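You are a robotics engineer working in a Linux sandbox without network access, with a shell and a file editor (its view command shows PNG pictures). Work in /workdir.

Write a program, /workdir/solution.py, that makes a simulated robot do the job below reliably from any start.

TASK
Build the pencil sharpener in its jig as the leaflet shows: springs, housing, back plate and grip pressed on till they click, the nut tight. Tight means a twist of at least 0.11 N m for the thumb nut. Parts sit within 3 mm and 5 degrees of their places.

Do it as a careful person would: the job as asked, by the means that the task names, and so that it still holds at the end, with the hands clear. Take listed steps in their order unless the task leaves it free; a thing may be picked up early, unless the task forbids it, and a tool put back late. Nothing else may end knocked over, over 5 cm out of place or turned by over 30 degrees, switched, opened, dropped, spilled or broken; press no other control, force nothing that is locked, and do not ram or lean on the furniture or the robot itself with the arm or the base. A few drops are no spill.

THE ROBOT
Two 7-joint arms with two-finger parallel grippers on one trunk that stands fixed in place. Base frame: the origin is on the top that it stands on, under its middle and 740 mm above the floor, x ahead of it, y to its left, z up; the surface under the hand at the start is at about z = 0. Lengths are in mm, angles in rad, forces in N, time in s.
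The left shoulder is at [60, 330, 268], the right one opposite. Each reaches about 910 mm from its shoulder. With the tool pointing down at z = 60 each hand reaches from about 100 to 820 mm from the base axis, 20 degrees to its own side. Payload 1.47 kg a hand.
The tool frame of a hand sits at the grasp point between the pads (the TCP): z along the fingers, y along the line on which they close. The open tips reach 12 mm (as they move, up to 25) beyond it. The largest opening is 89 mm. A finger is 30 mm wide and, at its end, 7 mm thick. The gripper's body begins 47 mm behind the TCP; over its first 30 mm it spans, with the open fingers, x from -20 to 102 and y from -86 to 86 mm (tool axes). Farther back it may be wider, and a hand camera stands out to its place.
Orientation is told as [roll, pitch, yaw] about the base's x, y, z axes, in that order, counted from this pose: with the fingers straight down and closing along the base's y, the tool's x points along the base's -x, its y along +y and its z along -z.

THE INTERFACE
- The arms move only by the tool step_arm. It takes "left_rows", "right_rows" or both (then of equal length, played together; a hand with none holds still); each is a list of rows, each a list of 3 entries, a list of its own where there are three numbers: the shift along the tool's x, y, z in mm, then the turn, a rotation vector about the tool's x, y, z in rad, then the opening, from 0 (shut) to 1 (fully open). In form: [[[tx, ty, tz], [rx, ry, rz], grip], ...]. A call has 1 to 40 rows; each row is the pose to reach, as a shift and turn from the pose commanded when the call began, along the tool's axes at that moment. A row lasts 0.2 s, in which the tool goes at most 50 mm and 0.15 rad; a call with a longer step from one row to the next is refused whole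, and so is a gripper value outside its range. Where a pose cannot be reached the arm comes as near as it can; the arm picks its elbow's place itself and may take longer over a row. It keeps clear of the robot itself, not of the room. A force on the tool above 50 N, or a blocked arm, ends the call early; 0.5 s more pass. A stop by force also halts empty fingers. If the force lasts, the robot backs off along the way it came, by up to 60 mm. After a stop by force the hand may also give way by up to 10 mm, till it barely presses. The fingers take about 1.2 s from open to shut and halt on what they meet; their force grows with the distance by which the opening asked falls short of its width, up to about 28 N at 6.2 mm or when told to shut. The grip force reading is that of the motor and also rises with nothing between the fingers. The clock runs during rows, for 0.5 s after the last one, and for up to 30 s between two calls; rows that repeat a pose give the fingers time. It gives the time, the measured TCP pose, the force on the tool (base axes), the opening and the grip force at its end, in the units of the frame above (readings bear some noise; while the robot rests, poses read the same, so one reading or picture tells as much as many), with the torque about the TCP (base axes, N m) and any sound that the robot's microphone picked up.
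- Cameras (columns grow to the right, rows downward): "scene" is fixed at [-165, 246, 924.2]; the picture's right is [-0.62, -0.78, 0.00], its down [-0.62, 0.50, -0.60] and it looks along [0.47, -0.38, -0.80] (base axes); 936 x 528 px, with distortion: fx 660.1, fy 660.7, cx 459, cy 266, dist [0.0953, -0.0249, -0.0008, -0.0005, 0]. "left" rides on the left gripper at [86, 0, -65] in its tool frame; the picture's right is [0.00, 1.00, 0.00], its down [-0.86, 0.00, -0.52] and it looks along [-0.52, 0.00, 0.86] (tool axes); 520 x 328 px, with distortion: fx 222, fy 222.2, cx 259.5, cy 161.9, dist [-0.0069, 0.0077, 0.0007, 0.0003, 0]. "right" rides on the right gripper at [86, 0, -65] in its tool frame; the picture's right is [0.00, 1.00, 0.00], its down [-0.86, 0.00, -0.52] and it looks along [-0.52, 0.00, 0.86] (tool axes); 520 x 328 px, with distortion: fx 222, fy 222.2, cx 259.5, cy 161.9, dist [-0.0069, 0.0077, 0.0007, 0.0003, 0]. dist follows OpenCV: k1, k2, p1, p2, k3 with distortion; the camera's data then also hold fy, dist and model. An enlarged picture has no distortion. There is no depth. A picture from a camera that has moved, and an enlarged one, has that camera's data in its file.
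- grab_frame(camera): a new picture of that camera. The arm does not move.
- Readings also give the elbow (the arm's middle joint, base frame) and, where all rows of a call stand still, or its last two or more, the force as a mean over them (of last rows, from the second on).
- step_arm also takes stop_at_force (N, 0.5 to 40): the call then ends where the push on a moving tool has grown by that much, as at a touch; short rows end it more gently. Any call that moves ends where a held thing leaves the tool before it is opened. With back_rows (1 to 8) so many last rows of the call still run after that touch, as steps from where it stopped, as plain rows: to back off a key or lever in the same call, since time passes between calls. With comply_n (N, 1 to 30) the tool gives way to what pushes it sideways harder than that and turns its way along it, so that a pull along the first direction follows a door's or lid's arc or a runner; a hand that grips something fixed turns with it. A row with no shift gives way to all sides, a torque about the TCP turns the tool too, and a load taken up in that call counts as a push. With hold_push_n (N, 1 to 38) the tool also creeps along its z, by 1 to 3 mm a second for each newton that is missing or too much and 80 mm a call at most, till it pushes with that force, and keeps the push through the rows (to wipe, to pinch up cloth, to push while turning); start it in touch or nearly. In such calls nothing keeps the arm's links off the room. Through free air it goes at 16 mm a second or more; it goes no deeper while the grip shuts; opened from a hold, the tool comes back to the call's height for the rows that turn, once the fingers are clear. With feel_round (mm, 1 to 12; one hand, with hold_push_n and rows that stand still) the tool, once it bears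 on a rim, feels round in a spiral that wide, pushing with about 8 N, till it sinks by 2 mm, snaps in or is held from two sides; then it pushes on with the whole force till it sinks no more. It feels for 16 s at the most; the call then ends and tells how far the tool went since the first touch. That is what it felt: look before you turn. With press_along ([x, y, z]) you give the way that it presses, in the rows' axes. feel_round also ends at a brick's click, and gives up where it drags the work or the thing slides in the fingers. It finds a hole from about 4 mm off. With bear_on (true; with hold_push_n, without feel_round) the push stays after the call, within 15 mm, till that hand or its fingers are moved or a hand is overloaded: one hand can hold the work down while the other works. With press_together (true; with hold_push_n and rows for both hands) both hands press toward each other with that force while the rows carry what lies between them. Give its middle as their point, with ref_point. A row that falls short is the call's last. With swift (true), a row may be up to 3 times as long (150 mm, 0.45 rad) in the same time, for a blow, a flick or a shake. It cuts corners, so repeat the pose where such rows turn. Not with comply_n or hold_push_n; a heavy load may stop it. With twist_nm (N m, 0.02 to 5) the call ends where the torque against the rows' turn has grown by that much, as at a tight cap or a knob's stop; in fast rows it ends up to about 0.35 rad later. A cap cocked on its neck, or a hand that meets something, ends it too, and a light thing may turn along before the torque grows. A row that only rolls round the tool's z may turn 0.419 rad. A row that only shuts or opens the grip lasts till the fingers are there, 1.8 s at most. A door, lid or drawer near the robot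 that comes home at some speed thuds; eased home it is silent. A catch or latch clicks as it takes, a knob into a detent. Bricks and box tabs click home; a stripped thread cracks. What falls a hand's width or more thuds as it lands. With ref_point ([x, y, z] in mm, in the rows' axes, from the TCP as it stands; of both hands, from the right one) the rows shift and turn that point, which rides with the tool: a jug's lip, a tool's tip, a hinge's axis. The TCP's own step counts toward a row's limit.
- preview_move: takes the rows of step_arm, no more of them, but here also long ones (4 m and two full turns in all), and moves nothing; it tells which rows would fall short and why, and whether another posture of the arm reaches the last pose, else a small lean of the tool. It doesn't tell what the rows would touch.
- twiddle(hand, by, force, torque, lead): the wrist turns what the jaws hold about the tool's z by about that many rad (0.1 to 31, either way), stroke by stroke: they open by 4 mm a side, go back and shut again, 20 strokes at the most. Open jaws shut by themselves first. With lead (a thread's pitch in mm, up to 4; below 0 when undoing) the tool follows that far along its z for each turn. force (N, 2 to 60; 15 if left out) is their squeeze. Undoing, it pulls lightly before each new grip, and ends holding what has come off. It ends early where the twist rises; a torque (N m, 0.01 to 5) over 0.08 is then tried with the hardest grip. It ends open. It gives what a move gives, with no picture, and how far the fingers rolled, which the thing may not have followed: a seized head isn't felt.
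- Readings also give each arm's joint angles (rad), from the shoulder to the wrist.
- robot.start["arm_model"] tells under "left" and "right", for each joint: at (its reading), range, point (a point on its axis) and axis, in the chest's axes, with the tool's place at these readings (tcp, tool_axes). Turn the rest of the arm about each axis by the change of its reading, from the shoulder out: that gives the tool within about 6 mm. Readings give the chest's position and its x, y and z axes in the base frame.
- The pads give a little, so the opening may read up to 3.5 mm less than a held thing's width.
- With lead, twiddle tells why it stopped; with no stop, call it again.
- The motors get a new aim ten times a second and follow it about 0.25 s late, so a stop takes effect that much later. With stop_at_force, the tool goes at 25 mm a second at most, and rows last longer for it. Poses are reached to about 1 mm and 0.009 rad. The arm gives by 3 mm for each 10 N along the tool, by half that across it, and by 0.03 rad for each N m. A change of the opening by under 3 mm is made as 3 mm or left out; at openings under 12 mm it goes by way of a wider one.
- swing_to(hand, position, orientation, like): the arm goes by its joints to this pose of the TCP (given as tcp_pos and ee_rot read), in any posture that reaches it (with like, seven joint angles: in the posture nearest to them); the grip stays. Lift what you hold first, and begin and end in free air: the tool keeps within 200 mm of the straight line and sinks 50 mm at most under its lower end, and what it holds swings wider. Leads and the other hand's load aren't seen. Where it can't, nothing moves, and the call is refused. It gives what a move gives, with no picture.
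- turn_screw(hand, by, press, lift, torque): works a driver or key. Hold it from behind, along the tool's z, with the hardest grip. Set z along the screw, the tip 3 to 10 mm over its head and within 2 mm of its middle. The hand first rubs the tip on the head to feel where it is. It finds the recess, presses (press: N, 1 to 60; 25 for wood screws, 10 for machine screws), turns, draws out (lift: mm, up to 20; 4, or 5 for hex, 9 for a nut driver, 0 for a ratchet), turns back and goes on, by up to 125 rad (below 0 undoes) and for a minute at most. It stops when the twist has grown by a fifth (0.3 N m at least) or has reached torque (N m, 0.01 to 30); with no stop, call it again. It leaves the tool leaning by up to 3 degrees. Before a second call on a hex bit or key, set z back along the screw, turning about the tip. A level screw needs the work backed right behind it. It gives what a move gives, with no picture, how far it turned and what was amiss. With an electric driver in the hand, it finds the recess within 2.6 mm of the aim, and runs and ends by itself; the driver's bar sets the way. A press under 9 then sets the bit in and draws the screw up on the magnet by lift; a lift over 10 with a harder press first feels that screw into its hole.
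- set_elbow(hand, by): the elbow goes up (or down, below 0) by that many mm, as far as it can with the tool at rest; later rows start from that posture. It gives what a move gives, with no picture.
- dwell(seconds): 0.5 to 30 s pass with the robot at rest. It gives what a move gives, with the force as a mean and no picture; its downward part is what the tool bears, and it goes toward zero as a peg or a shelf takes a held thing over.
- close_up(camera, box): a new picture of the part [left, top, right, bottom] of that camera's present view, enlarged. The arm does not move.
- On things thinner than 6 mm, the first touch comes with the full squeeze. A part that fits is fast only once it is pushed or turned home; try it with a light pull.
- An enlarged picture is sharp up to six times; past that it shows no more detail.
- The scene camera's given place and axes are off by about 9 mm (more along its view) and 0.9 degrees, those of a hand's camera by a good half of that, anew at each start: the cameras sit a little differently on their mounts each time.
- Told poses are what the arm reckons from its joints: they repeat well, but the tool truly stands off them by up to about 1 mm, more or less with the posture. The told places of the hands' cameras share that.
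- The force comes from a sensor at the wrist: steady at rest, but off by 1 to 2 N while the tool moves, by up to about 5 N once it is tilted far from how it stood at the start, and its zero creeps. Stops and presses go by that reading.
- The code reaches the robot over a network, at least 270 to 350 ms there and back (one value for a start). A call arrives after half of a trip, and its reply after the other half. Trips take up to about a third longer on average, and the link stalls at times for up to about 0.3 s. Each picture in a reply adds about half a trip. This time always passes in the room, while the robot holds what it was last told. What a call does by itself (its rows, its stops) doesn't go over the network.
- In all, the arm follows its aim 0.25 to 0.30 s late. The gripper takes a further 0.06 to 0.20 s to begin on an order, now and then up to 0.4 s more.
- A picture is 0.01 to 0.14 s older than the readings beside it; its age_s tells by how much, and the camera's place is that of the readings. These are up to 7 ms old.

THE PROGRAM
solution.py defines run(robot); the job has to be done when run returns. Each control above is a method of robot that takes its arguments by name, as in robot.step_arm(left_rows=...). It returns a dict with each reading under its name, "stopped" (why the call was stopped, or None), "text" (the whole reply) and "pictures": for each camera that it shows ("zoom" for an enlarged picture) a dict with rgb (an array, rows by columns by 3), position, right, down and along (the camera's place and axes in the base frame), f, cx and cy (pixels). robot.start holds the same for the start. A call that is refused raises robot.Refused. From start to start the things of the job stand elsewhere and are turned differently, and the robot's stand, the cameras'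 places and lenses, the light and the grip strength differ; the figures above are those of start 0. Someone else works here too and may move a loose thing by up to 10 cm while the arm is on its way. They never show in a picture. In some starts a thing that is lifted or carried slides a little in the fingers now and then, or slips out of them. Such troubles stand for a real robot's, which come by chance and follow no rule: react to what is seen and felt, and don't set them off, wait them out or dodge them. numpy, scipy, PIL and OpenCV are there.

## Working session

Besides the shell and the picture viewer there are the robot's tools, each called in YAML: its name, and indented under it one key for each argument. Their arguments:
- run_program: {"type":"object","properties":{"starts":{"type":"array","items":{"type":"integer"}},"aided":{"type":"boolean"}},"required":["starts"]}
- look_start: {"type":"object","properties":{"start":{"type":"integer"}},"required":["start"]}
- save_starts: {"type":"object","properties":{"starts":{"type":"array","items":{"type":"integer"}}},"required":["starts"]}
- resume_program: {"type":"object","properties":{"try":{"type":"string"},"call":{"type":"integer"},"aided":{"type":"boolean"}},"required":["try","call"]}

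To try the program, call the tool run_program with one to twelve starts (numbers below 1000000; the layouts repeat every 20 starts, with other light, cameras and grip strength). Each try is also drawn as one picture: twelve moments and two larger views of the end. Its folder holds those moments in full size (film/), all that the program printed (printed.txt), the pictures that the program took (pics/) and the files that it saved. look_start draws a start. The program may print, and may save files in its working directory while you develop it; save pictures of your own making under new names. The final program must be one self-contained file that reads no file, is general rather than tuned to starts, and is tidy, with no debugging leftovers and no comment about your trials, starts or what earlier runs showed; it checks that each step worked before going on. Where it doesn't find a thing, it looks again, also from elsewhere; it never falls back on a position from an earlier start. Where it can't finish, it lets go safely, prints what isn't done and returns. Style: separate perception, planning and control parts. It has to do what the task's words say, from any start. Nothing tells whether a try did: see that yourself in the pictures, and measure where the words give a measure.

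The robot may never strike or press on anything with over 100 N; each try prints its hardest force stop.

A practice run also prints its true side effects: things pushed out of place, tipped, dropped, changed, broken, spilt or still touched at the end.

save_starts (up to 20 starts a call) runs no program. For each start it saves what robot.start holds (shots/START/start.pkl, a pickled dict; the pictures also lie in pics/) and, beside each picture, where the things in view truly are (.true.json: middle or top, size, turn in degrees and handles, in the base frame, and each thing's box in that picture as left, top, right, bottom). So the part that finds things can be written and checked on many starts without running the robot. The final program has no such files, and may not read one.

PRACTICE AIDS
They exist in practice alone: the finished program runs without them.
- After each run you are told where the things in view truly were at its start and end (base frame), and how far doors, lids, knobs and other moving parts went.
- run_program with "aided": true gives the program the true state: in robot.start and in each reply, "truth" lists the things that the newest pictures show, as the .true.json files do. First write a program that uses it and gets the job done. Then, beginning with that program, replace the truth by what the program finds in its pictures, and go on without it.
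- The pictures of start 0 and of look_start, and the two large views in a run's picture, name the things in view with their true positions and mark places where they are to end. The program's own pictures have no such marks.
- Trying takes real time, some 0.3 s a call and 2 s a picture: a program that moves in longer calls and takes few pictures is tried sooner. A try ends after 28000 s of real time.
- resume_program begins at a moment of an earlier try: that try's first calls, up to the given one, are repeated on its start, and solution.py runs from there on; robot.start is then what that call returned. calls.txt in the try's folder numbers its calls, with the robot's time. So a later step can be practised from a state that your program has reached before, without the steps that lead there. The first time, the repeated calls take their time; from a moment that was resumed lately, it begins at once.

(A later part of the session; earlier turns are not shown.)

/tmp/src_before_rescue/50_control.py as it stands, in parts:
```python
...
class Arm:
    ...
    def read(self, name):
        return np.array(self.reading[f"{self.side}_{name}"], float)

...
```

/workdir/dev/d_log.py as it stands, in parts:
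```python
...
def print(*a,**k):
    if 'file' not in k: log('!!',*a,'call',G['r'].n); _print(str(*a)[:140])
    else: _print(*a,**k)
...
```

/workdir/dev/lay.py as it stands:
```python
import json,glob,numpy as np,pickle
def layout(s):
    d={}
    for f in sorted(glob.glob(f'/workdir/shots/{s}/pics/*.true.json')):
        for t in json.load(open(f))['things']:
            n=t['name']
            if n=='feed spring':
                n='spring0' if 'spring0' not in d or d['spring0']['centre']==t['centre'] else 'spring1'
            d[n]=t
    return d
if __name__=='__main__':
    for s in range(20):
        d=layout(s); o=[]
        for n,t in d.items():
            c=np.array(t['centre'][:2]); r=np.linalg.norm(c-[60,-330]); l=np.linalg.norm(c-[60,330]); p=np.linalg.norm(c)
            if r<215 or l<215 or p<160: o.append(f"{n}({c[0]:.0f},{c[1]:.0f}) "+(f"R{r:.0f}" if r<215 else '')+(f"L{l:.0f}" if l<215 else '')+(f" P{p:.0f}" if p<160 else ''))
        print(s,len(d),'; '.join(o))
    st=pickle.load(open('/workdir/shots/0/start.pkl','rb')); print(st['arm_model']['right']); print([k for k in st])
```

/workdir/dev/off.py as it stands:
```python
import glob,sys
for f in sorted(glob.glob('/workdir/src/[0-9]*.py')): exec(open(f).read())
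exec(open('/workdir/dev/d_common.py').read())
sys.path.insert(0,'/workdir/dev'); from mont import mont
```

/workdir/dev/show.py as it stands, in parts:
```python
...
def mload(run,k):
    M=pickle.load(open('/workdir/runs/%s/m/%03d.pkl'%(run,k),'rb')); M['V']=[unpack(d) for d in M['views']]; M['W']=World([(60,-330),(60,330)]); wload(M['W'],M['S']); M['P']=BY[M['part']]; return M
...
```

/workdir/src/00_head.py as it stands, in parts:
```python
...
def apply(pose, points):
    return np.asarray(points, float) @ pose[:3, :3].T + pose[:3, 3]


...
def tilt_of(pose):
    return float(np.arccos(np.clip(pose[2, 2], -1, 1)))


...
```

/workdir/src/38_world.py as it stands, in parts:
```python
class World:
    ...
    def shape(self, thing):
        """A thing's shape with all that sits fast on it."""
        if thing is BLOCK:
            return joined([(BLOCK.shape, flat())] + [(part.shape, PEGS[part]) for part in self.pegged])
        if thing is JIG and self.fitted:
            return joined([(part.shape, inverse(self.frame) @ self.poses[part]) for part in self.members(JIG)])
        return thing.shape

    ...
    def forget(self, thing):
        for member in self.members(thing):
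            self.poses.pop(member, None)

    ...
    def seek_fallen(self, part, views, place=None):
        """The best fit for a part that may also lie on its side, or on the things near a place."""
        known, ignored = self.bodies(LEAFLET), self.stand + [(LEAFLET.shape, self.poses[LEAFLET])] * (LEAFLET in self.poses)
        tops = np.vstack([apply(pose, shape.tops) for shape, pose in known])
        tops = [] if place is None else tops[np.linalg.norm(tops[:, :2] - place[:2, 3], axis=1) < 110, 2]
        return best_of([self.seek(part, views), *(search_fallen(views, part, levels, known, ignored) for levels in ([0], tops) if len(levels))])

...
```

```bash
cd /workdir && cat src/60_job.py
```

```text
# =============================================================================
# The job
# =============================================================================

class Job:
    """The right arm builds.  The left one fetches what the right can't take, and stops the crank while the nut is tightened."""

    TRIES = 10
    CLEAR_HEIGHT = 95.0
    THREAD_PITCH, NUT_TORQUE = 0.8, 0.16
    PROBES = [(0, 0)] + [(r * np.cos(a), r * np.sin(a)) for r, first in ((0.7, 0), (0.8, 0.8), (1.5, 0.4))
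                         for a in first + np.array([0, 2, 1, 3]) * np.pi / 2]

    def __init__(self, robot):
        self.builder, self.helper = Arm(robot, "right"), Arm(robot, "left")
        self.world = World([self.builder.base, self.helper.base])
        self.planner = Planner(self.world, self.builder, self.helper)
        self.arm, self.load = self.helper, None
        self.todo = [("find the jig", self.find_jig), ("find the parts", self.find_parts)]
        for part in STEPS:
            self.todo.append((f"fit the {part.name}", partial(self.add, part)))
            if part is NUT:
                self.todo += [("run the nut down", self.run_nut_down), ("tighten the nut", self.tighten_nut)]
            if part in (NUT, GRIP):
                self.todo.append(("turn the crank to its place", self.set_crank))
        self.todo.append(("take the hands away", self.withdraw))

    def run(self):
        while self.todo:
            self.persist(*self.todo[0])
            self.todo.pop(0)

    def persist(self, name, step):
        last = None
        for _ in range(self.TRIES):
            try:
                if last:
                    self.back_off()
                if isinstance(last, Unreachable):
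                    with suppress(Unreachable):
                        self.travel_to_any(self.arm, self.planner.open_places(self.arm))
                return step()
            except Setback as setback:
                print(f"Setback in '{name}': {setback}.")
                last = setback
        raise Stuck(f"can't {name}")

    # ----- Getting about -----

    def use(self, arm):
        """Hands the work area over to an arm."""
        if arm is not self.arm:
            self.travel(self.arm, self.planner.parking[self.arm], 0)
            self.arm = arm

    def travel(self, arm, goal, opening=None, beyond=()):
        """Takes a hand to a pose, feeling its way wherever it is low; it has to be able to go on to the poses beyond."""
        opening = arm.opening if opening is None else opening
        boxes, ready = (hand_boxes(width) + ([self.load.box] if self.load else []) for width in (arm.opening, opening))
        way = self.planner.route(arm, goal, boxes, ready, self.load)
        if way is None:
            raise Unreachable(f"the {arm.side} arm has no clear way")
        stride = Arm.CARRYING_SHIFT if self.load else Arm.ROW_SHIFT
        arm.go(way.rise, stride=stride)
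        if way.slow:
            arm.swing(way.stops[1])
            arm.go(way.stops[2:-1], stride=stride)
        for stop in way.stops[-1 if way.slow else 1:]:
            arm.swing(stop)
        if not self.load and abs(opening - arm.opening) > 2:
            arm.open_to(opening)
        if distance(arm.aim, goal) > 1 or beyond:
            if not arm.can_follow([*way.descent, goal, *beyond]):
                raise Unreachable(f"the {arm.side} arm can't reach the place")
            path = steps_along([*way.descent, goal], 20, 0.1)
            free = [pose for pose in path if pose[2, 3] + min(box[4] for box in ready) > self.CLEAR_HEIGHT]
            if free:
                arm.go(free[1::2] + free[-1:], stride=stride)
            if len(free) < len(path):
                arm.go(path[len(free):], stop_at_force=7)

    def travel_to_any(self, arm, goals, opening=None):
        """Goes to the first of these poses that the arm can get to, and returns it."""
        for goal in islice((goal for goal in goals if self.planner.reaches(arm, goal)), 25):
            self.planner.refused.append((arm, goal))
            with suppress(Unreachable):
                self.travel(arm, goal, opening)
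                return self.planner.refused.pop()[1]
        raise Unreachable(f"the {arm.side} arm can't get to any of the places")

    def back_off(self):
        """After a setback, lifts the hand clear of the work and notes whether it has lost its part."""
        arm, load = self.arm, self.load
        if load and arm.load_width is None:
            self.world.last_seen[load.pick.part], self.load = load.pose, None
        if JIG in self.world.poses and distance_across(arm.aim, self.world.frame) < 110:
            lowest = self.load.box[4] if self.load else -finger_reach(arm.opening)
            arm.go([shifted(arm.aim, dz=max(0.0, self.world.top + 15 - arm.aim[2, 3] - lowest))], stop_at_force=12)

    def withdraw(self):
        self.travel(self.arm, turned(self.arm.base, self.world.frame @ flat(z=Arm.LOOKOUT_HEIGHT), 0))

    # ----- Finding things -----

    def lookouts(self, near, reach, stations):
        """Looks over the table, first within reach of a place; yields the pictures from each station."""
        cells = self.world.cells()
        wanted = np.exp(-np.linalg.norm(cells[:, :2] - near[:2, 3], axis=1) / reach)
        self.use(self.builder)
        for _ in range(stations):
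            self.travel_to_any(self.builder, self.planner.viewpoints(cells, wanted), 0)
            views = self.builder.panorama()
            yield views
            for view in views:
                wanted[view.sample(view.free_of(self.world.stand), cells) > 0.5] *= 0.05

    def survey(self, things, near, stations=9):
        """Looks over the table, first near a place, till the things are found."""
        world, views = self.world, []
        for fresh in self.lookouts(near, 400 if len(things) > 1 else 150, stations):
            views = views[-12:] * self.builder.calibrated + fresh
            world.review(fresh)
            for thing in world.loose() if JIG in world.poses else [JIG]:
                if thing not in world.poses and (fit := world.seek(thing, views)).score > thing.sure:
                    world.put(thing, fit.pose)
            if all(thing in world.poses for thing in things):
                return

    def look_round(self, place):
        """Pictures of a place from three sides."""
        views = []
        for goals in self.planner.views_round(self.arm, place):
            with suppress(Unreachable):
                self.travel_to_any(self.arm, goals, 0)
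                views += [self.arm.picture([130, top, 390, top + 164]) for top in (0, 76)]
        return views

    def recover(self, part):
        """Looks for a part that may have fallen: closely where it was lost, then farther off."""
        world, place = self.world, self.world.last_seen[part]
        best = world.seek_fallen(part, self.look_round(place), place)
        lookouts = self.lookouts(place, 150, 7)
        while best.score < max(part.sure, 0.6) and (views := next(lookouts, None)):
            best = best_of([best, world.seek_fallen(part, views)])
        if best.score > 0.8 * part.sure:
            world.put(part, best.pose)

    def find(self, thing):
        if thing in self.world.touched:
            self.recover(thing)
        else:
            self.survey([thing], self.world.last_seen.get(thing, self.world.frame))
        if thing not in self.world.poses:
            raise Stuck(f"the {thing.name} is nowhere to be seen")

    def find_jig(self):
        world, arm = self.world, self.builder
        world.forget(JIG)
        self.find(JIG)
        self.planner.choose_parking(arm)
        self.travel(arm, world.frame @ flat(-20, 0, Arm.LOOKOUT_HEIGHT), 0)
        view = arm.whole_picture()
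        leaflet = find_leaflet(view, world.frame)
        if leaflet.score > LEAFLET.sure:
            world.put(LEAFLET, leaflet.pose)
        self.calibrate(arm)
        if LEAFLET in world.poses:
            view.pose = view.hand @ arm.mount
            world.put(LEAFLET, find_leaflet(view, world.frame).pose)

    def calibrate(self, arm):
        """Measures how an arm's camera sits, from pictures of the jig."""
        world, views = self.world, []
        for goal in self.planner.calibration_views(arm):
            with suppress(Unreachable):
                self.travel_to_any(arm, [goal], FULL_OPENING)
                views.append(self.picture_of(JIG, 12))
        if len(views) < 3:
            raise Setback("the jig can't be seen from enough sides")
        fit, mount = calibrate(views, world.shape(JIG), world.frame, world.around(world.frame, *world.members(JIG)), arm.mount)
        if fit.score < (0.47 if arm is self.builder else 0.35):
            raise Setback("the pictures of the jig don't agree")
        arm.mount, arm.calibrated = mount, True
        if arm is self.builder:
            world.put(JIG, upright(fit.pose))

    def find_parts(self):
        self.survey(self.world.loose(), self.world.frame, 6)

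    def picture_of(self, thing, margin=4.0):
        return self.arm.picture_of(apply(self.world.poses[thing], self.world.shape(thing).corners), margin)

    # ----- Taking and setting down -----

    def add(self, part):
        """Brings a part into its seat.  One that isn't held as it has to be is set down in a good place and taken again."""
        for _ in range(12):
            if part in self.world.fitted:
                return self.inspect(part)
            if not self.load:
                self.take(next(filter(self.planner.hemmed_in, STEPS[STEPS.index(part) + 1:]), part))
            elif self.load.pick.part is part and self.load.ready:
                self.fit()
            else:
                self.set_down()
        raise Setback(f"the {part.name} can't be brought to hand")

    def take(self, part):
        world, holder = self.world, self.world.holder(part)
        if holder not in world.poses:
            self.find(holder)
        try:
            pick = self.approach(part)
            for thing in dict.fromkeys([holder, part]):
                if not world.locate(thing, [self.picture_of(thing, 12)], 3 if thing is holder else 1):
                    raise Setback(f"the {thing.name} isn't where it was")
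            self.grasp(pick)
        except Setback:
            world.forget(world.holder(part))
            raise

    def approach(self, part):
        """Brings a hand above a part, ready to take it; returns how."""
        world = self.world
        for _ in range(18):
            pick, pose = self.planner.pick(part), world.poses[part]
            if pick is None:
                break
            self.use(pick.arm)
            if not pick.arm.calibrated:
                self.calibrate(pick.arm)
            top = max(thing.shape.heights(world.poses[thing]).max() for thing in world.members(world.holder(part)))
            try:
                self.travel(pick.arm, pick.hover(pose, top), pick.grasp.opening, [pick.hand(pose)])
                return pick
            except Unreachable:
                self.planner.refused.append((pick.arm, pick.hand(pose)))
        self.planner.refused.clear()
        raise Unreachable(f"there is no way to take the {part.name}")

    def grasp(self, pick):
        """From above a part: goes down round it, makes sure that it is still there, shuts the fingers and lifts it."""
        world, arm, part = self.world, pick.arm, pick.part
        hand = pick.hand(world.poses[part])
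        world.touched.add(part)
        if arm.follow([drawn_back(hand, arm.aim[2, 3] - hand[2, 3]), hand], stop_at_force=6) and distance(arm.pose, hand) > 1.5:
            self.planner.bumps.append(hand)
            raise Setback(f"the fingers met something beside the {part.name}")
        if not world.locate(part, [self.picture_of(part)], 1) or distance(pick.hand(world.poses[part]), hand) > 3.5:
            raise Setback(f"the {part.name} isn't between the fingers")
        arm.open_to(0)
        views = [self.picture_of(part)]
        held = inverse(views[0].hand) @ world.poses[part] @ flat(yaw=pick.turn)
        fit, slid = world.locate_held(part, pick.grasp, held, views)
        if fit.score < World.SEEN or not -5 < arm.opening - pick.grasp.width < 2.5:
            arm.open_to(pick.grasp.opening)
            raise Setback(f"the fingers didn't get hold of the {part.name}")
        world.lift(part)
        self.load, arm.load_width = Load(pick, fit.pose if slid else held, fit.pose), arm.opening
        arm.go([drawn_back(arm.aim, 35 + 25 * max(0.0, pick.grasp.lean))], stop_at_force=12)
        self.measure_load()

    def measure_load(self, views=None):
        load, part = self.load, self.load.pick.part
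        corners = apply(load.pose, part.shape.corners)
        fit, slid = self.world.locate_held(part, load.pick.grasp, load.taken, views or [self.arm.picture_of(corners, 15)])
        if slid or fit.score < World.SEEN:
            fit, slid = self.world.locate_held(part, load.pick.grasp, load.taken, [self.arm.picture_of(corners, 50)])
        if fit.score < World.SEEN:
            load.doubt = 30.0
            raise Setback(f"the {part.name} isn't seen in the fingers")
        load.taken, load.held, load.doubt = fit.pose if slid else load.taken, fit.pose, 0.0

    def release(self, pose, gap, rise):
        """Lets the part go where it stands, and draws the fingers up."""
        pick, self.load = self.load.pick, None
        self.world.put(pick.part, pose)
        pick.arm.open_to(pick.grasp.width + gap)
        pick.arm.go([shifted(pick.arm.aim, dz=rise)], stride=15)

    def set_down(self):
        """Lowers the part till it touches.  If it does so early, and again in another place, it hangs lower than it seems."""
        arm, load = self.arm, self.load
        with suppress(Setback):
            self.measure_load()
        above = self.travel_to_any(arm, (shifted(hand, dz=20 + load.doubt) for hand in self.planner.spots(load)))
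        arm.follow([shifted(above, dz=-23 - load.doubt)], stop_at_force=4)
        if above[2, 3] - arm.pose[2, 3] < 15 and not load.bumped:
            load.bumped = True
            self.planner.bumps.append(above)
            arm.go([shifted(above, dz=20)])
            raise Setback(f"something is in the way of the {load.pick.part.name}")
        self.release(load.pick.part.shape.on_table(load.pose), 10, 35)

    # ----- Fitting -----

    def fit(self):
        world, arm, load = self.world, self.builder, self.load
        part = load.pick.part
        height, base = part.halts[0]
        target = world.target(part, base, height)
        self.travel(arm, load.hand_for(shifted(target, dz=max(height + 10, world.top + 18 - target[2, 3]))))
        self.measure_load()
        for number, (height, base) in enumerate(part.halts):
            if number:
                self.feel_down(target, height, height + 1.5)
            target = self.line_up(height, base)
        self.feel_down(target, part.rest if part.slides_home else part.rest - 2.5, part.rest + 1.4)
        if part.clicks and not arm.press():
            load.tries += 1
            raise Setback(f"the {part.name} didn't click")
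        rest = flat(z=part.rest) if part is NUT else leaning(CRANK_SAG * (part is CRANK))
        world.fitted.append(part)
        self.release(flat(*load.pose[:2, 3], target[2, 3], yaw_of(load.pose)) @ rest, 5, 45)

    def line_up(self, height, base):
        """Halts the part above its seat, measures it and what it has to meet, and brings the two in line; returns the seat."""
        world, arm, load = self.world, self.builder, self.load
        part = load.pick.part
        halt = load.hand_for(shifted(world.target(part, base, height), dz=height)) @ flat(part.peek)
        arm.follow([shifted(halt, dz=arm.aim[2, 3] - halt[2, 3]), halt], stop_at_force=5)
        if distance(arm.pose, halt) > 3:
            raise Setback(f"the {part.name} met something above its seat")
        both = np.r_[apply(load.pose, part.shape.corners), apply(world.frame @ part.seat, part.shape.corners)]
        views = [self.picture_of(JIG), arm.picture_of(both, 2)]
        self.measure_load(views)
        if not load.ready:
            raise Setback(f"the {part.name} has slid in the fingers")
        extra = [(part.shape, views[0].hand @ load.held)]
        world.locate_jig(views, extra)
        if base is not JIG:
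            world.locate_fitted(base, views, extra)
        target = world.target(part, base, height)
        arm.arrive(load.hand_for(shifted(target, dz=height)), 0.025 if height > 20 or part.turns == ROUND else 0.0)
        return target

    def feel_down(self, target, goal, enough):
        """Lowers the part towards a height above its seat; where it catches before it is low enough, it is tried a little aside."""
        arm, load = self.builder, self.load
        part = load.pick.part
        probes = [shifted(target, dx, dy) for dx, dy in self.PROBES]
        if part is CRANK:
            probes[1:1] = [target @ flat(yaw=turn) for turn in (0.14, -0.14)]
        for number, probe in enumerate(probes):
            hand = load.hand_for(probe)
            if number:
                arm.go([shifted(arm.aim, dz=2.5)])
                arm.arrive(shifted(hand, dz=arm.pose[2, 3] - hand[2, 3]), 0.0)
            gently = part.touch < 2 and arm.aim[2, 3] - hand[2, 3] < goal + 12
            arm.follow([shifted(hand, dz=goal)], 0.4 if gently else Arm.ROW_SHIFT, stop_at_force=part.touch if gently else max(part.touch, 3))
            if arm.pose[2, 3] - hand[2, 3] < enough:
                return
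        load.tries += 1
        raise Setback(f"the {part.name} catches on something")

    def inspect(self, part):
        """Looks, from several sides if need be, whether a part that was let go sits in its seat."""
        world, arm = self.world, self.builder
        for turn in (None, -1.2, 1.2):
            if turn is not None:
                self.travel(arm, turned(arm.base, flat(*world.poses[part][:2, 3], world.top + 45), turn))
            views = [self.picture_of(part, 10)]
            if part in (ROLLER, RING, HOUSING, BACK, COLLAR):
                views.append(arm.picture_of(apply(world.poses[SPINDLE], [(0, 0, 50), (0, 0, 84)]), 12))
                world.locate_fitted(SPINDLE, views, [])
            if world.seated(part, views):
                return
        world.fitted.remove(part)
        world.forget(part)
        raise Setback(f"the {part.name} isn't in its seat")

    # ----- The nut and the crank -----

    def hand_over_nut(self, turn):
        """Brings the builder's open fingers beside the nut."""
        arm, goal = self.builder, self.planner.over_nut(turn)
        if distance(arm.aim, goal) > 8:
            self.travel(arm, shifted(goal, dz=40), 34)
            arm.go([goal], stop_at_force=6)
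        else:
            arm.open_to(34)
            arm.swing(goal)

    def crank_angle(self):
        """How far the crank stands from its place, as seen from beside the nut."""
        for turn in (2.6, 0.8, -1.2):
            self.hand_over_nut(turn)
            view = self.builder.picture_of(apply(self.world.frame @ CRANK.seat, at_height(circle(0, 0, 55), 12)))
            angle = self.world.locate_crank([view])
            if angle is not None:
                return angle
        raise Setback("the crank isn't seen")

    def stroke(self, sweep):
        """Turns the nut clockwise.  The hand bears down on it meanwhile, which brakes the spindle."""
        self.hand_over_nut(2.6)
        return self.builder.roll(-sweep, hold_push_n=6, twist_nm=0.06)

    def run_nut_down(self):
        """Turns the nut till the crank turns with it."""
        for _ in range(7):
            self.stroke(5.2)
        angle = self.crank_angle()
        for _ in range(8):
            sweep = float(np.clip(angle % (2 * np.pi), 1.5, 5.2))
            stopped, expected = self.stroke(sweep), angle - sweep
            angle = self.crank_angle()
            if stopped or abs(wrap(angle - expected)) < 0.4:
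                return
        raise Setback("the nut doesn't come down on the crank")

    def set_crank(self, tolerance=0.02):
        """Turns the crank to its place by the nut."""
        for _ in range(5):
            angle = self.crank_angle()
            if abs(angle) < tolerance:
                return
            self.hand_over_nut(angle / 2)
            self.builder.roll(-angle)
        raise Setback("the crank doesn't stay in its place")

    def tighten_nut(self):
        """Twists the nut while the helper's fingers stand in the crank's way."""
        helper = self.helper
        self.set_crank(0.5)
        plan = self.planner.crank_stop()
        if plan is None:
            raise Stuck("the left hand can't get to the crank")
        (high, ready, stop), turn, angle = plan
        self.hand_over_nut(turn)
        try:
            helper.swing(high)
            helper.go([ready, stop @ flat(z=30)])
            helper.go([stop], stop_at_force=6)
            for _ in range(12):
                self.hand_over_nut(turn)
                if "torque asked for" in (self.builder.twiddle(angle, self.THREAD_PITCH, self.NUT_TORQUE) or ""):
                    break
            else:
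                raise Setback("the nut doesn't get tight")
        finally:
            if distance(helper.aim, stop) < distance(high, stop) - 5:
                helper.go([ready, high], stride=20)
            helper.swing(self.planner.parking[helper])
        self.crank_angle()
        if not self.world.seated(NUT, [self.picture_of(NUT, 10)]):
            raise Setback("the nut doesn't sit on the crank")

    # ----- Giving up -----

    def let_go(self):
        """Sets down what is held, and takes the hand away."""
        with suppress(Setback):
            self.back_off()
        with suppress(Setback):
            if self.load:
                self.set_down()
        with suppress(Setback):
            self.withdraw()


def run(robot):
    job = Job(robot)
    try:
        job.run()
        print("The sharpener is built.")
    except Stuck as reason:
        job.let_go()
        print(f"Stopped: {reason}. Not done: {'; '.join(name for name, _ in job.todo)}.")
```

```bash
cd /workdir && cat dev/d_log.py dev/e4.py dev/build.sh; cat dev/fake.py | head -80
```

```text
import pickle,time,os,glob,re,traceback
cv2.setNumThreads(1)
np.set_printoptions(suppress=True,linewidth=200,precision=2)
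ALL=[JIG,BLOCK,LEAFLET]+STEPS; BY={p.name:p for p in ALL}
LOG=open('log.txt','w',buffering=1); T0=time.time(); G={}
def log(*a): print(*a,file=LOG)
def pv(p):
    v=to_vector(p); return '[%.1f %.1f %.1f|%.3f %.3f %.3f]'%tuple(v)
TN={'drawer':'clear drawer','roller':'fluted roller','grip':'crank grip','spring 1':'feed spring','spring 2':'feed spring'}
class Count:
    def __init__(s,r,n,start): s.r=r; s.n=n; s.start=start; s.Refused=r.Refused; s.truth=[]; s.t=r.start['time_s']; s.pics=0
    def __getattr__(s,k):
        def f(**a):
            s.n+=1
            try: rep=getattr(s.r,k)(**a)
            except s.r.Refused as e: log('   #',s.n,k,'REFUSED',str(e)[:300]); raise
            s.t=rep.get('time_s',s.t); s.truth=rep.get('truth',[]); s.pics+=k=='close_up'
            if k=='preview_move' and 'every row is in reach' not in rep['text']: log('   #',s.n,'preview',rep['text'][:260].replace('\n',' '))
            if rep.get('stopped') or rep.get('heard'): log('   #',s.n,k,re.sub('stopped in .*the force on the tool changed by as much.*','touch',str(rep.get('stopped')))[:200],rep.get('heard') or '',rep.get('right_tcp_pos'),'t',s.t)
            return rep
        return f
def wstate(W): return dict(poses={p.name:v for p,v in W.poses.items()},last_seen={p.name:v for p,v in W.last_seen.items()},pegged=[p.name for p in W.pegged],fitted=[p.name for p in W.fitted],table=W.table)
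def wload(W,S):
    W.poses={BY[n]:v for n,v in S['poses'].items()}; W.last_seen={BY[n]:v for n,v in S['last_seen'].items()}; W.pegged=[BY[n] for n in S['pegged']]; W.fitted=[BY[n] for n in S['fitted']]; W.table=S['table']
def vpack(v): return dict(png=cv2.imencode('.png',v.rgb)[1],f=v.focal,cx=v.centre[0],cy=v.centre[1],hand=v.hand,opening=v.opening,mount=inverse(v.hand)@v.pose)
FITS=[]
_refine=refine
def refine(*a,**k):
    f=_refine(*a,**k); FITS.append((f,a[2])); return f
def tru(part,pose):
    n=TN.get(part.name,part.name); T=[t for t in G['r'].truth if t['name']==n]
    if not T: return ''
    c=(part.shape.corners.min(0)+part.shape.corners.max(0))/2; c=apply(pose,c); t=min(T,key=lambda t:np.linalg.norm(t['centre']-c))
    return 'truth%s yaw %s tilt %s'%((t['centre']-c).round(1),t['yaw'],t.get('tilt'))
def watch(name):
    fn=getattr(World,name)
    def w(W,*a):
        S=wstate(W); FITS.clear(); r=fn(W,*a); part=a[0] if isinstance(a[0],Part) else JIG if name=='locate_jig' else CRANK
        V=[x for x in a if isinstance(x,list) and x and isinstance(x[0],View)][0]; G['k']=G.get('k',0)+1
        if FITS:
            f,p0=FITS[0] if name=='seated' else max(FITS,key=lambda x:x[0].score); d=pv(inverse(p0)@f.pose)
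            if name=='locate_fitted' and part is SPINDLE: f=Fit(W.poses[part],f.score)
            if name=='locate_held': d='(firm %.2f loose %.2f) '%(FITS[0][0].score,max(x[0].score for x in FITS[1:]))+('SLID ' if r[1] else '')+pv(r[0].pose@a[1].hand); f=Fit(V[0].hand@r[0].pose,r[0].score)
            if name in('locate_fitted','locate_crank','seated'): d+=' seat '+pv(inverse(W.frame@part.seat)@f.pose)
            if name!='spot' or part in W.poses: log('  %03d'%G['k'],name,part.name,'%.2f'%f.score,d if name!='spot' else pv(W.poses[part]),r if isinstance(r,(bool,np.bool_)) else '',tru(part,f.pose) if name not in('spot','locate_jig') else '')
            if name!='spot': pickle.dump(dict(name=name,part=part.name,S=S,views=[vpack(v) for v in V],pose=f.pose,start=p0,held=a[2] if name=='locate_held' else None,grasp=a[1].__dict__ if name=='locate_held' else None,extra=[x[1] for x in a[-1]] if name in('locate_jig','locate_fitted') else None,truth=G['r'].truth),open('m/%03d.pkl'%G['k'],'wb'))
        return r
    setattr(World,name,w)
for n in('locate','locate_jig','locate_fitted','seated','locate_crank','locate_held'): watch(n)
def after(cls,name,say):
    fn=getattr(cls,name)
    def w(s,*a,**k):
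        r=fn(s,*a,**k); log('  ',name,say(s,r,*a)); return r
    setattr(cls,name,w)
after(Job,'approach',lambda s,r,p:f"{r.arm.side} {'fit' if r.to_fit else 'FETCH'} {polar(r.arm.base,s.arm.aim)} w{r.grasp.width} aside{r.grasp.aside} lean{r.grasp.lean} c{r.cost:.1f} t{G['r'].t}")
after(Job,'grasp',lambda s,r,p:f"w {s.arm.load_width} now {s.arm.opening} F{s.arm.read('ft_force')}")
after(Job,'feel_down',lambda s,r,t,g,e:f"{pv(inverse(s.load.hand_for(t))@s.builder.pose)} F{s.builder.read('ft_force')} w{s.builder.opening}")
after(Job,'line_up',lambda s,r,h,b:f"{h} {pv(inverse(s.load.hand_for(shifted(r,dz=h)))@s.builder.pose)}")
after(Job,'calibrate',lambda s,r,a:f"{a.side} {pv(inverse(a.told_mount)@a.mount)} jig {pv(s.world.frame)}")
after(Job,'survey',lambda s,r,*a:f"missing {[p.name for p in a[0] if p not in s.world.poses]} t{G['r'].t}")
def _sf(s,r,p,V,place=None):
    G['k']=G.get('k',0)+1; pickle.dump(dict(name='seek_fallen',part=p.name,S=wstate(s),views=[vpack(v) for v in V],pose=r.pose,place=place,truth=G['r'].truth),open('m/%03d.pkl'%G['k'],'wb'))
    return f"{G['k']:03d} {p.name} {r.score:.2f} at {r.pose[:3,3]} tilt {tilt_of(r.pose):.2f} views {len(V)} {tru(p,r.pose)}"
after(World,'seek_fallen',_sf)
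after(World,'seek',lambda s,r,p,V:f"{p.name} {r.score:.2f} {r.pose[:2,3]}")
after(Job,'set_down',lambda s,r:f"{polar(s.arm.base,s.arm.aim)}")
after(Arm,'press',lambda s,r:f"{r} z{s.pose[2,3]:.1f}")
after(Arm,'roll',lambda s,r,a:f"{a:.2f} z{s.pose[2,3]:.1f} w{s.opening}")
after(Arm,'twiddle',lambda s,r,*a:f"{s.reading['text'].split('fingers rolled')[-1][:90]!r}")
_persist=Job.persist
def persist(s,name,step):
    r=G['r']; log('==',name,'call',r.n,'t',r.t,'real',round(time.time()-T0),'cpu',round(time.process_time()),'pics',r.pics)
    _persist(s,name,step)
    if G['aided'] and name.split()[0] in('run','tighten','turn'):
        r.close_up(camera='right',box=[100,20,420,222]); log('   truth',[(t['name'],t['centre'],t['yaw'],t.get('tilt')) for t in r.truth if t['name'] in('crank','spindle','thumb nut')],'jig yaw',round(np.degrees(yaw_of(s.world.frame)),1))
    r.dwell(seconds=.5)
    S=dict(W=wstate(s.world),n=r.n,start=r.start,left=len(s.todo)-1,arm=s.arm.side,arms={a.side:{k:getattr(a,k) for k in('reading','aim','grip','mount','calibrated')} for a in(s.builder,s.helper)})
    pickle.dump(S,open('st_%.1f.pkl'%r.t,'wb')); log('== saved after',name,'call',r.n)
Job.persist=persist
_print=print
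def print(*a,**k):
    if 'file' not in k: log('!!',*a,'call',G['r'].n); _print(str(*a)[:140])
    else: _print(*a,**k)
def run(robot):
    os.makedirs('m',exist_ok=True); t=robot.start['time_s']; S=None; G['aided']='truth' in robot.start
    if t>0:
        for f in sorted(glob.glob('/workdir/runs/*/st_%.1f.pkl'%t)):
            C=pickle.load(open(f,'rb'))
            if np.allclose(C['arms']['right']['aim'][:3,3],robot.start['right_tcp_pos'],atol=4): S=C
    r=G['r']=Count(robot,S['n'] if S else 0,S['start'] if S else robot.start); job=Job(r)
    if S:
        wload(job.world,S['W']); job.planner.choose_parking(job.builder); job.todo=job.todo[-S['left']:]
        for a in(job.builder,job.helper):
            a.__dict__.update(S['arms'][a.side])
            if a.side==S['arm']: job.arm=a
    if 'hook' in globals(): hook(job)
    try:
        job.run(); print('The sharpener is built.')
    except Stuck as reason:
        job.let_go(); print(f'Stopped: {reason}')
    except Exception:
        log(traceback.format_exc()); raise
    log('== end call',r.n,'t',r.t,'real',round(time.time()-T0),'cpu',round(time.process_time()),'pics',r.pics)

# experiment: let parts fall during their carry, and see whether they are recovered
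def hook(job):
    r=G['r']; rnd=np.random.default_rng(int(abs(sum(r.start['right_tcp_pos'])*10))+SEED); f0=job.fit; done=set()
    plan={p:(rnd.choice(list(RMODES)) if p.turns==ROUND else rnd.choice(list(FMODES)) if p is not SPINDLE else '-') for p in STEPS}
    log('PLAN',{p.name:str(m) for p,m in plan.items() if m!='-'})
    def fit():
        load=job.load; arm=job.arm; part=load.pick.part; W=job.world; mode=plan[part]
        if part in done or mode=='-': return f0()
        done.add(part); height,base=part.halts[0]; target=W.target(part,base,height)
        hover=load.hand_for(shifted(target,dz=max(height+10,W.top+18-target[2,3])))
        if mode=='A':
            job.travel_to_any(arm,(shifted(h,dz=50) for h in job.planner.spots(load)))
            for lean in(-1.0,0.7):
                g=arm.aim@leaning(lean); g=shifted(g,dz=12-min(part.shape.heights(g@load.held).min(),finger_tips(g,20)[:,2].min()))
                if job.planner.obstacles(arm,5.).room(hand_boxes(arm.opening+12),[g])>0 and arm.can_follow([g]): arm.go([g]); break
            arm.open_to(arm.opening+12)
        elif mode=='B':
            go0=arm.go
            def go(poses,**k):
                if len(poses)<4 or 'stop_at_force' in k: return go0(poses,**k)
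                path=steps_along([arm.aim,*poses],24,.14); far=[i for i,p in enumerate(path) if distance_across(p@load.held,W.frame@flat(-21))>120 and i<38] or [0]
                n=rnd.choice(far); path=path[:n+3]; rows=arm.rows(path); g=(arm.opening+12)/FULL_OPENING
                for q in rows[arm.side+'_rows'][n:]: q[2]=g
                arm.call('step_arm',**rows); arm.aim=arm.pose; arm.grip=g; arm.load_width=None; log('DROP B',part.name,load.pose[:3,3]); raise Setback('dropped on purpose')
            arm.go=go
            try: job.travel(arm,hover)
            finally: del arm.go
            return f0()
        else:
            job.travel(arm,hover)
            if mode=='D': job.line_up(height,base)
            arm.open_to(arm.opening+12)
        log('DROP',mode,part.name,load.pose[:3,3]); raise Setback('dropped on purpose')
    job.fit=fit
#!/bin/bash
# usage: build.sh [extra dev files appended]
cd /workdir; cat src/[0-9]*.py "$@" > solution.py
# offline kinematic test of the planner + job logic
exec(open('/workdir/dev/t7.py').read().split("def tints")[0])
import lay,traceback
TR[RING]=('ring gear',np.pi/4,0)
def truth_of(s):
    T=dict(lay.layout(s)); J=None
    for f in glob.glob(f'runs/03[01]_start{s}/a.pkl'):
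        d=pickle.load(open(f,'rb')); T.update(d['truth']); J=d.get('jig',J)
    if J is None:
        J=pickle.load(open('dev/jigs.pkl','rb')).get(s) if os.path.exists('dev/jigs.pkl') else None
    P={p:tpose(T,p) for p in TR}; t=T['leaflet']; P[LEAFLET]=flat(*t['centre'][:2],.4,np.radians(t['yaw']+90)); P[JIG]=J
    return P
class Fake:
    class Refused(Exception): pass
    def __init__(s,k):
        s.start=pickle.load(open(f'shots/{k}/start.pkl','rb')); s.r=dict(s.start,stopped=None); s.n=0; s.t=0
        s.K={n:Kinematics(s.start['arm_model'][n],s.start['chest position']) for n in('left','right')}; s.width=None; s.held=False
    def pose(s,n): return rigid(Rotation.from_euler('xyz',s.r[n+'_ee_rot']).as_matrix(),s.r[n+'_tcp_pos'])
    def set(s,n,p):
        s.r=dict(s.r,stopped=None,heard=None); s.r[n+'_tcp_pos']=p[:3,3]; s.r[n+'_ee_rot']=Rotation.from_matrix(p[:3,:3]).as_euler('xyz'); s.n+=1
    def step_arm(s,**a):
        n='left' if 'left_rows' in a else 'right'; rows=a[n+'_rows']; assert 1<=len(rows)<=40; r=rows[-1]
        d=np.linalg.norm(np.diff([[0,0,0]]+[q[0] for q in rows],axis=0),axis=1); assert d.max()<50
        s.t+=1+(max(d.sum()/25,.2*len(rows)) if 'stop_at_force' in a else .2*len(rows))
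        s.set(n,s.pose(n)@from_vector(np.r_[r[0]*TOOL_AXES,r[1]*TOOL_AXES])); w=r[2]*88.8
        s.r[n+'_grip_width']=max(w,s.width or 0) if w==0 else w
        if w>0 and s.held: s.width=None
        s.held=w==0
        if len(rows)==2 and rows[0]==rows[1]: s.r['heard']='snap'
        return s.r
    def swing_to(s,hand,position,orientation,like):
        s.set(hand,rigid(Rotation.from_euler('xyz',orientation).as_matrix(),position)); s.t+=3
        if like is None: print('   no like',position)
        else: s.r[hand+'_joint angles']=like
        return s.r
    def preview_move(s,**a): return dict(text='every row is in reach')
    def twiddle(s,**a): return dict(s.r,stopped='torque asked for')
def test(k):
    P=truth_of(k)
    if P[JIG] is None: print(k,'no jig'); return
    r=Fake(k); j=Job(r); W=j.world; log=[]; t0=time.time()
    class V:
        def __init__(s,a): s.hand=a.pose
    Arm.picture=lambda a,box: V(a)
    def survey(things,near,stations=9):
        j.use(j.builder); c=W.cells(); j.travel_to_any(j.builder,j.planner.viewpoints(c,np.exp(-np.linalg.norm(c[:,:2]-near[:2,3],axis=1)/150)),0)
        for t in things:
            if P.get(t) is not None: W.put(t,W.last_seen.get(t,P[t]))
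            else: log.append('?'+t.name)
        return [t for t in things if t not in W.poses]
    j.survey=survey
    globals()['find_leaflet']=lambda v,f: Fit(P[LEAFLET],1.)
    globals()['calibrate']=lambda v,sh,p,o,m: (log.append('cal%d'%len(v)),(Fit(p,1.),m))[1]
    W.locate=lambda *a: True; W.locate_jig=W.locate_fitted=lambda *a: None; W.seated=lambda *a: True
    W.locate_held=lambda p,g,h,v: (Fit(h,1.),False); A=iter([1.,-.5]+[0.]*99); W.locate_crank=lambda v: next(A)
    g0=j.grasp
    def grasp(pk):
        r.width=pk.grasp.width; g=pk.grasp; po=polar(pk.arm.base,pk.hand(W.poses[pk.part]))
        if not pk.to_fit or pk.cost>.79 and not os.environ.get('DROP'): log.append(f"{pk.part.name}:{'fit' if pk.to_fit else 'FETCH'} {pk.arm.side[0]} r{po[0]:.0f} t{po[3]:.1f} l{g.lean}/{g.aside} w{g.width} c{pk.cost:.1f}")
        g0(pk)
    j.grasp=grasp
    if os.environ.get('DROP'):
        rnd=np.random.default_rng(k+int(os.environ['DROP'])); f0=j.fit; done=set(); lost={}
        def fit():
            p=j.load.pick.part
            if p.turns!=ROUND or p in done: return f0()
            done.add(p); a=j.load.pose[:2,3]; ob=j.planner.obstacles(j.arm); tr=cKDTree(ob.points[ob.points[:,2]<100,:2])
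            while True:
                xy=a+(W.frame[:2,3]-a)*rnd.uniform()+rnd.normal(0,40,2)
                tilt=np.pi if rnd.uniform()<.2 and p not in(BUSH,COLLAR) else np.pi/2
                lost[p]=p.shape.on_table(flat(*xy,0,rnd.uniform(0,6.3))@leaning(tilt)@flat(yaw=rnd.uniform(0,6)))
                if tr.query(apply(lost[p],p.shape.corners)[:,:2])[0].min()>7: break
            log.append('\n  DROP %s t%.1f r%.0f gap%.0f'%(p.name,tilt,polar(j.builder.base,lost[p])[0],tr.query(xy)[0])); j.arm.load_width=None; r.width=None; raise Setback('slip')
        j.fit=fit
        def sf(p,V,place=None): log.append('v%d'%len(V)); return Fit(lost.pop(p) if p in lost else W.last_seen[p],1.)
        W.seek_fallen=sf
    for name,step in j.todo:
        try: j.persist(name,step)
        except Stuck as e:
            log.append('STUCK '+str(e)); pickle.dump((k,{q.name:v for q,v in {**W.last_seen,**W.poses}.items() if q in W.poses or 'fit the '+q.name==name},[q.name for q in W.fitted],[q.name for q in W.pegged],name[8:]),open('/tmp/stuck_%d_%s.pkl'%(k,name[8:].replace(' ','')),'wb')); p=[p for p in STEPS if name=='fit the '+p.name]
```

```bash
cd /workdir && tail -15 dev/fake.py | cut -c1-250; (timeout 560 python dev/fake.py 7 16 18 9 12 3 > /tmp/f1.txt 2>&1 &) ; timeout 560 python dev/fake.py 0 1 2 5 6 13 15 17 19 > /tmp/f2.txt 2>&1; cut -c1-600 /tmp/f1.txt /tmp/f2.txt | head -60
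```

```text
                tilt=np.pi if rnd.uniform()<.2 and p not in(BUSH,COLLAR) else np.pi/2
                lost[p]=p.shape.on_table(flat(*xy,0,rnd.uniform(0,6.3))@leaning(tilt)@flat(yaw=rnd.uniform(0,6)))
                if tr.query(apply(lost[p],p.shape.corners)[:,:2])[0].min()>7: break
            log.append('\n  DROP %s t%.1f r%.0f gap%.0f'%(p.name,tilt,polar(j.builder.base,lost[p])[0],tr.query(xy)[0])); j.arm.load_width=None; r.width=None; raise Setback('slip')
        j.fit=fit
        def sf(p,V,place=None): log.append('v%d'%len(V)); return Fit(lost.pop(p) if p in lost else W.last_seen[p],1.)
        W.seek_fallen=sf
    for name,step in j.todo:
        try: j.persist(name,step)
        except Stuck as e:
            log.append('STUCK '+str(e)); pickle.dump((k,{q.name:v for q,v in {**W.last_seen,**W.poses}.items() if q in W.poses or 'fit the '+q.name==name},[q.name for q in W.fitted],[q.name for q in W.pegged],name[8:]),open('/tmp/stuck_%d_%s.pkl'%(k,
            if p: W.lift(p[0]); W.fitted.append(p[0]); W.put(p[0],W.frame@p[0].seat); j.load=None; j.arm.load_width=None
    print(k,'calls',r.n,'t',round(r.t),'cpu',round(time.time()-t0),'|',' | '.join(log),flush=True)
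if __name__=='__main__':
    for k in sys.argv[1:]: test(int(k))
7 calls 429 t 935 cpu 30 | cal6 | chuck:FETCH r r373 t-0.5 l0/0 w5 c0.8 | front plate:FETCH r r551 t-0.1 l0/0 w8 c0.7 | ring gear:FETCH r r103 t0.1 l0.3/12 w42 c0.9 | thumb nut:FETCH r r85 t0.0 l0.5/3 w24 c5.4 | grip:FETCH r r99 t0.0 l0.3/7 w17 c1.5
16 no jig
18 calls 443 t 973 cpu 18 | cal6 | chuck:FETCH r r230 t-0.3 l0/0 w5 c0.8 | front plate:fit r r449 t-1.2 l0.0/0.0 w58 c1.7 | bush:FETCH r r106 t0.0 l0.3/12 w16 c0.9 | drawer:fit r r329 t-1.1 l0.0/0.0 w46 c1.2 | ring gear:FETCH r r117 t0.4 l0.3/12 w56 c1.0 | collar:FETCH r r97 t0.0 l0.36/4 w18 c2.6
9 calls 463 t 992 cpu 17 | cal6 | bush:FETCH r r93 t0.0 l0.36/4 w16 c2.6 | chuck:FETCH r r315 t-1.2 l0/0 w5 c1.3 | front plate:FETCH r r477 t0.2 l0/0 w8 c0.7 | ring gear:FETCH r r130 t-0.1 l0.3/12 w42 c0.9 | collar:FETCH r r134 t0.0 l0.3/12 w18 c0.9
12 calls 462 t 1007 cpu 16 | cal6 | collar:FETCH r r93 t0.0 l0.36/4 w18 c2.6 | chuck:FETCH r r224 t-0.6 l0/0 w5 c0.9 | bush:FETCH r r132 t0.0 l0.3/12 w16 c0.9 | ring gear:FETCH r r110 t0.0 l0.3/12 w42 c0.9 | thumb nut:FETCH r r102 t0.0 l0.45/13 w24 c1.4
3 calls 471 t 1021 cpu 12 | cal6 | front plate:FETCH r r737 t2.0 l0.15/8 w8 c1.6 | bush:FETCH r r600 t-2.1 l0.15/8 w16 c1.0 | ring gear:FETCH r r493 t1.5 l0/0 w56 c0.4 | cal6 | housing:FETCH l r467 t-1.2 l0/0 w58 c3.3 | crank:FETCH l r280 t-2.2 l0.6/14 w5 c6.1 | thumb nut:fit r r259 t-1.8 l0.0/0.0 w24 c6.1 | grip:fit r r191 t1.3 l0.0/0.0 w17 c1.9
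0 calls 384 t 842 cpu 7 | cal6 | collar:FETCH r r173 t0.3 l0.15/8 w18 c1.3 | thumb nut:FETCH r r163 t0.0 l0.15/8 w24 c0.4
1 calls 426 t 929 cpu 14 | cal6 | chuck:FETCH r r308 t0.2 l0/0 w5 c0.7 | front plate:FETCH r r569 t-0.2 l0/0 w8 c0.8 | ring gear:FETCH r r124 t0.5 l0.3/12 w42 c1.0 | collar:FETCH r r157 t0.0 l0.15/8 w18 c0.4 | thumb nut:FETCH r r144 t0.0 l0.15/8 w24 c0.4
2 calls 436 t 956 cpu 13 | cal6 | chuck:FETCH r r185 t0.1 l0/0 w5 c0.7 | bush:FETCH r r127 t0.0 l0.3/12 w16 c0.9 | drawer:fit r r283 t-1.0 l0.0/0.0 w46 c1.2 | ring gear:FETCH r r172 t-0.1 l0.15/8 w42 c0.5 | collar:FETCH r r170 t0.0 l0.15/8 w18 c0.4 | crank:FETCH r r106 t-0.4 l0.3/12 w18 c1.0
5 calls 412 t 909 cpu 14 | cal6 | chuck:fit r r324 t-1.0 l0.0/0.0 w46 c0.9 | drawer:fit r r414 t-1.9 l0.0/0.0 w46 c2.1 | ring gear:FETCH r r122 t0.6 l0.3/12 w42 c1.1 | collar:FETCH r r166 t0.0 l0.15/8 w18 c0.4 | crank:FETCH r r162 t-0.6 l0.15/8 w18 c0.6 | thumb nut:FETCH r r95 t0.0 l0.5/12 w24 c2.1
6 calls 489 t 1059 cpu 19 | cal6 | chuck:FETCH r r285 t-1.5 l0/0 w5 c1.4 | front plate:FETCH r r478 t-0.2 l0/0 w8 c0.7 | bush:FETCH r r109 t0.3 l0.3/12 w16 c1.0 | drawer:FETCH r r352 t-1.7 l0.3/12 w46 c1.3 | ring gear:FETCH r r142 t-0.0 l0.15/8 w42 c0.5 | collar:FETCH r r150 t0.0 l0.15/8 w18 c0.4 | crank:FETCH r r114 t0.0 l0.3/12 w5 c1.6
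13 calls 391 t 857 cpu 14 | cal6 | collar:FETCH r r137 t-0.0 l0.3/12 w18 c0.9 | crank:FETCH r r141 t0.1 l0.15/8 w5 c1.2
15 calls 399 t 881 cpu 16 | cal6 | bush:FETCH r r128 t0.0 l0.3/12 w16 c0.9 | ring gear:FETCH r r171 t-0.0 l0.15/8 w42 c0.5 | collar:FETCH r r120 t0.8 l0.3/12 w18 c1.1
17 calls 414 t 913 cpu 13 | cal6 | ring gear:FETCH r r147 t-0.1 l0.15/8 w42 c0.5 | collar:FETCH r r168 t0.0 l0.15/8 w18 c0.4 | crank:FETCH r r115 t0.1 l0.3/12 w5 c1.6 | grip:FETCH r r166 t0.0 l0.15/8 w17 c0.4
19 calls 417 t 911 cpu 26 | cal6 | chuck:FETCH r r378 t-0.1 l0/0 w5 c0.7 | spindle:fit r r361 t-2.0 l0.0/0.0 w8 c1.3 | collar:FETCH r r117 t0.5 l0.3/12 w18 c1.0 | crank:FETCH r r104 t-0.0 l0.3/12 w5 c1.6 | thumb nut:FETCH r r109 t0.0 l0.3/12 w24 c0.9
```

```bash
cd /workdir && cat dev/show.py | cut -c1-260; cat > /tmp/sf.py <<'EOF'
exec(open('/workdir/dev/show.py').read().split("if __name__")[0])
import time
for a in sys.argv[1:]:
    run,k=a.split(':'); M=mload(run,int(k)); t=time.time()
    P=M['P']; W=M['W']; W.forget(P)
    f=W.seek_fallen(P,M['V'],M['place'])
    n={'drawer':'clear drawer','roller':'fluted roller','grip':'crank grip','spring 1':'feed spring','spring 2':'feed spring'}.get(P.name,P.name)
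    T=[t_ for t_ in M['truth'] if t_['name']==n]; c=apply(f.pose,P.shape.middle)
    print(a,P.name,'%.2f'%f.score,'tilt %.2f'%tilt_of(f.pose),'old tilt %.2f'%tilt_of(M['pose']),[(np.round(t_['centre']-c,1),t_.get('tilt')) for t_ in T],'%.0fs'%(time.time()-t),flush=True)
EOF
(python /tmp/sf.py 043_start18:190 043_start11:142 043_start4:100 043_start0:84 > /tmp/s1.txt 2>&1 &); python /tmp/sf.py 045_start119:171 045_start119:172 044_start101:178 045_start123:5 > /tmp/s2.txt 2>&1; sleep 5; cut -c1-250 /tmp/s1.txt /tmp/s2.txt | head -40
```

```text
"""show.py run k1 k2 ... : overlays of logged measurements"""
exec(open('/workdir/dev/off.py').read())
ALL=[JIG,BLOCK,LEAFLET]+STEPS; BY={p.name:p for p in ALL}
def wload(W,S):
    W.poses={BY[n]:v for n,v in S['poses'].items()}; W.last_seen={BY[n]:v for n,v in S['last_seen'].items()}; W.pegged=[BY[n] for n in S['pegged']]; W.fitted=[BY[n] for n in S['fitted']]; W.table=S['table']
def unpack(d): return View(dict(rgb=cv2.imdecode(d['png'],1),f=d['f'],cx=d['cx'],cy=d['cy']),d['hand'],d['mount'],d['opening'])
def mload(run,k):
    M=pickle.load(open('/workdir/runs/%s/m/%03d.pkl'%(run,k),'rb')); M['V']=[unpack(d) for d in M['views']]; M['W']=World([(60,-330),(60,330)]); wload(M['W'],M['S']); M['P']=BY[M['part']]; return M
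def tile(ims,cols=2,name='/workdir/pics/o.png'):
    h,w=ims[0].shape[:2]; ims=[cv2.resize(i,(w,h)) for i in ims]
    while len(ims)%cols: ims.append(ims[0]*0)
    cv2.imwrite(name,np.vstack([np.hstack(ims[i:i+cols]) for i in range(0,len(ims),cols)]))
if __name__=='__main__':
    ims=[]
    for k in sys.argv[2:]:
        M=mload(sys.argv[1],int(k)); W=M['W']; P=M['P']
        for v in M['V'][-1:]: ims.append(overlay(v,[(W.shape(P),M['pose'])],W.around(M['pose'],*W.members(P))))
    tile(ims)
043_start18:190 housing 0.80 tilt 1.57 old tilt 0.04 [(array([ 0.3,  0.2, -0.3]), 90)] 18s
043_start11:142 housing 0.85 tilt 1.58 old tilt 0.02 [(array([-1.4,  0.5, -0.1]), 90)] 16s
043_start4:100 drawer 0.35 tilt 1.55 old tilt 0.01 [(array([ 0. , -0.3, -0.4]), 90)] 26s
045_start119:171 thumb nut 0.80 tilt 0.01 old tilt 3.13 [(array([-2. , -0.1,  0.2]), 0)] 5s
045_start119:172 thumb nut 0.82 tilt 0.01 old tilt 0.01 [(array([-0.2,  0.2,  0.6]), 0)] 12s
044_start101:178 thumb nut 0.70 tilt 0.01 old tilt 3.13 [(array([ 0.2, -0.3,  1.4]), 180)] 24s
045_start123:5 chuck 0.72 tilt 0.27 old tilt 0.27 [(array([-0.6,  0.3, -0.6]), 15)] 33s
```

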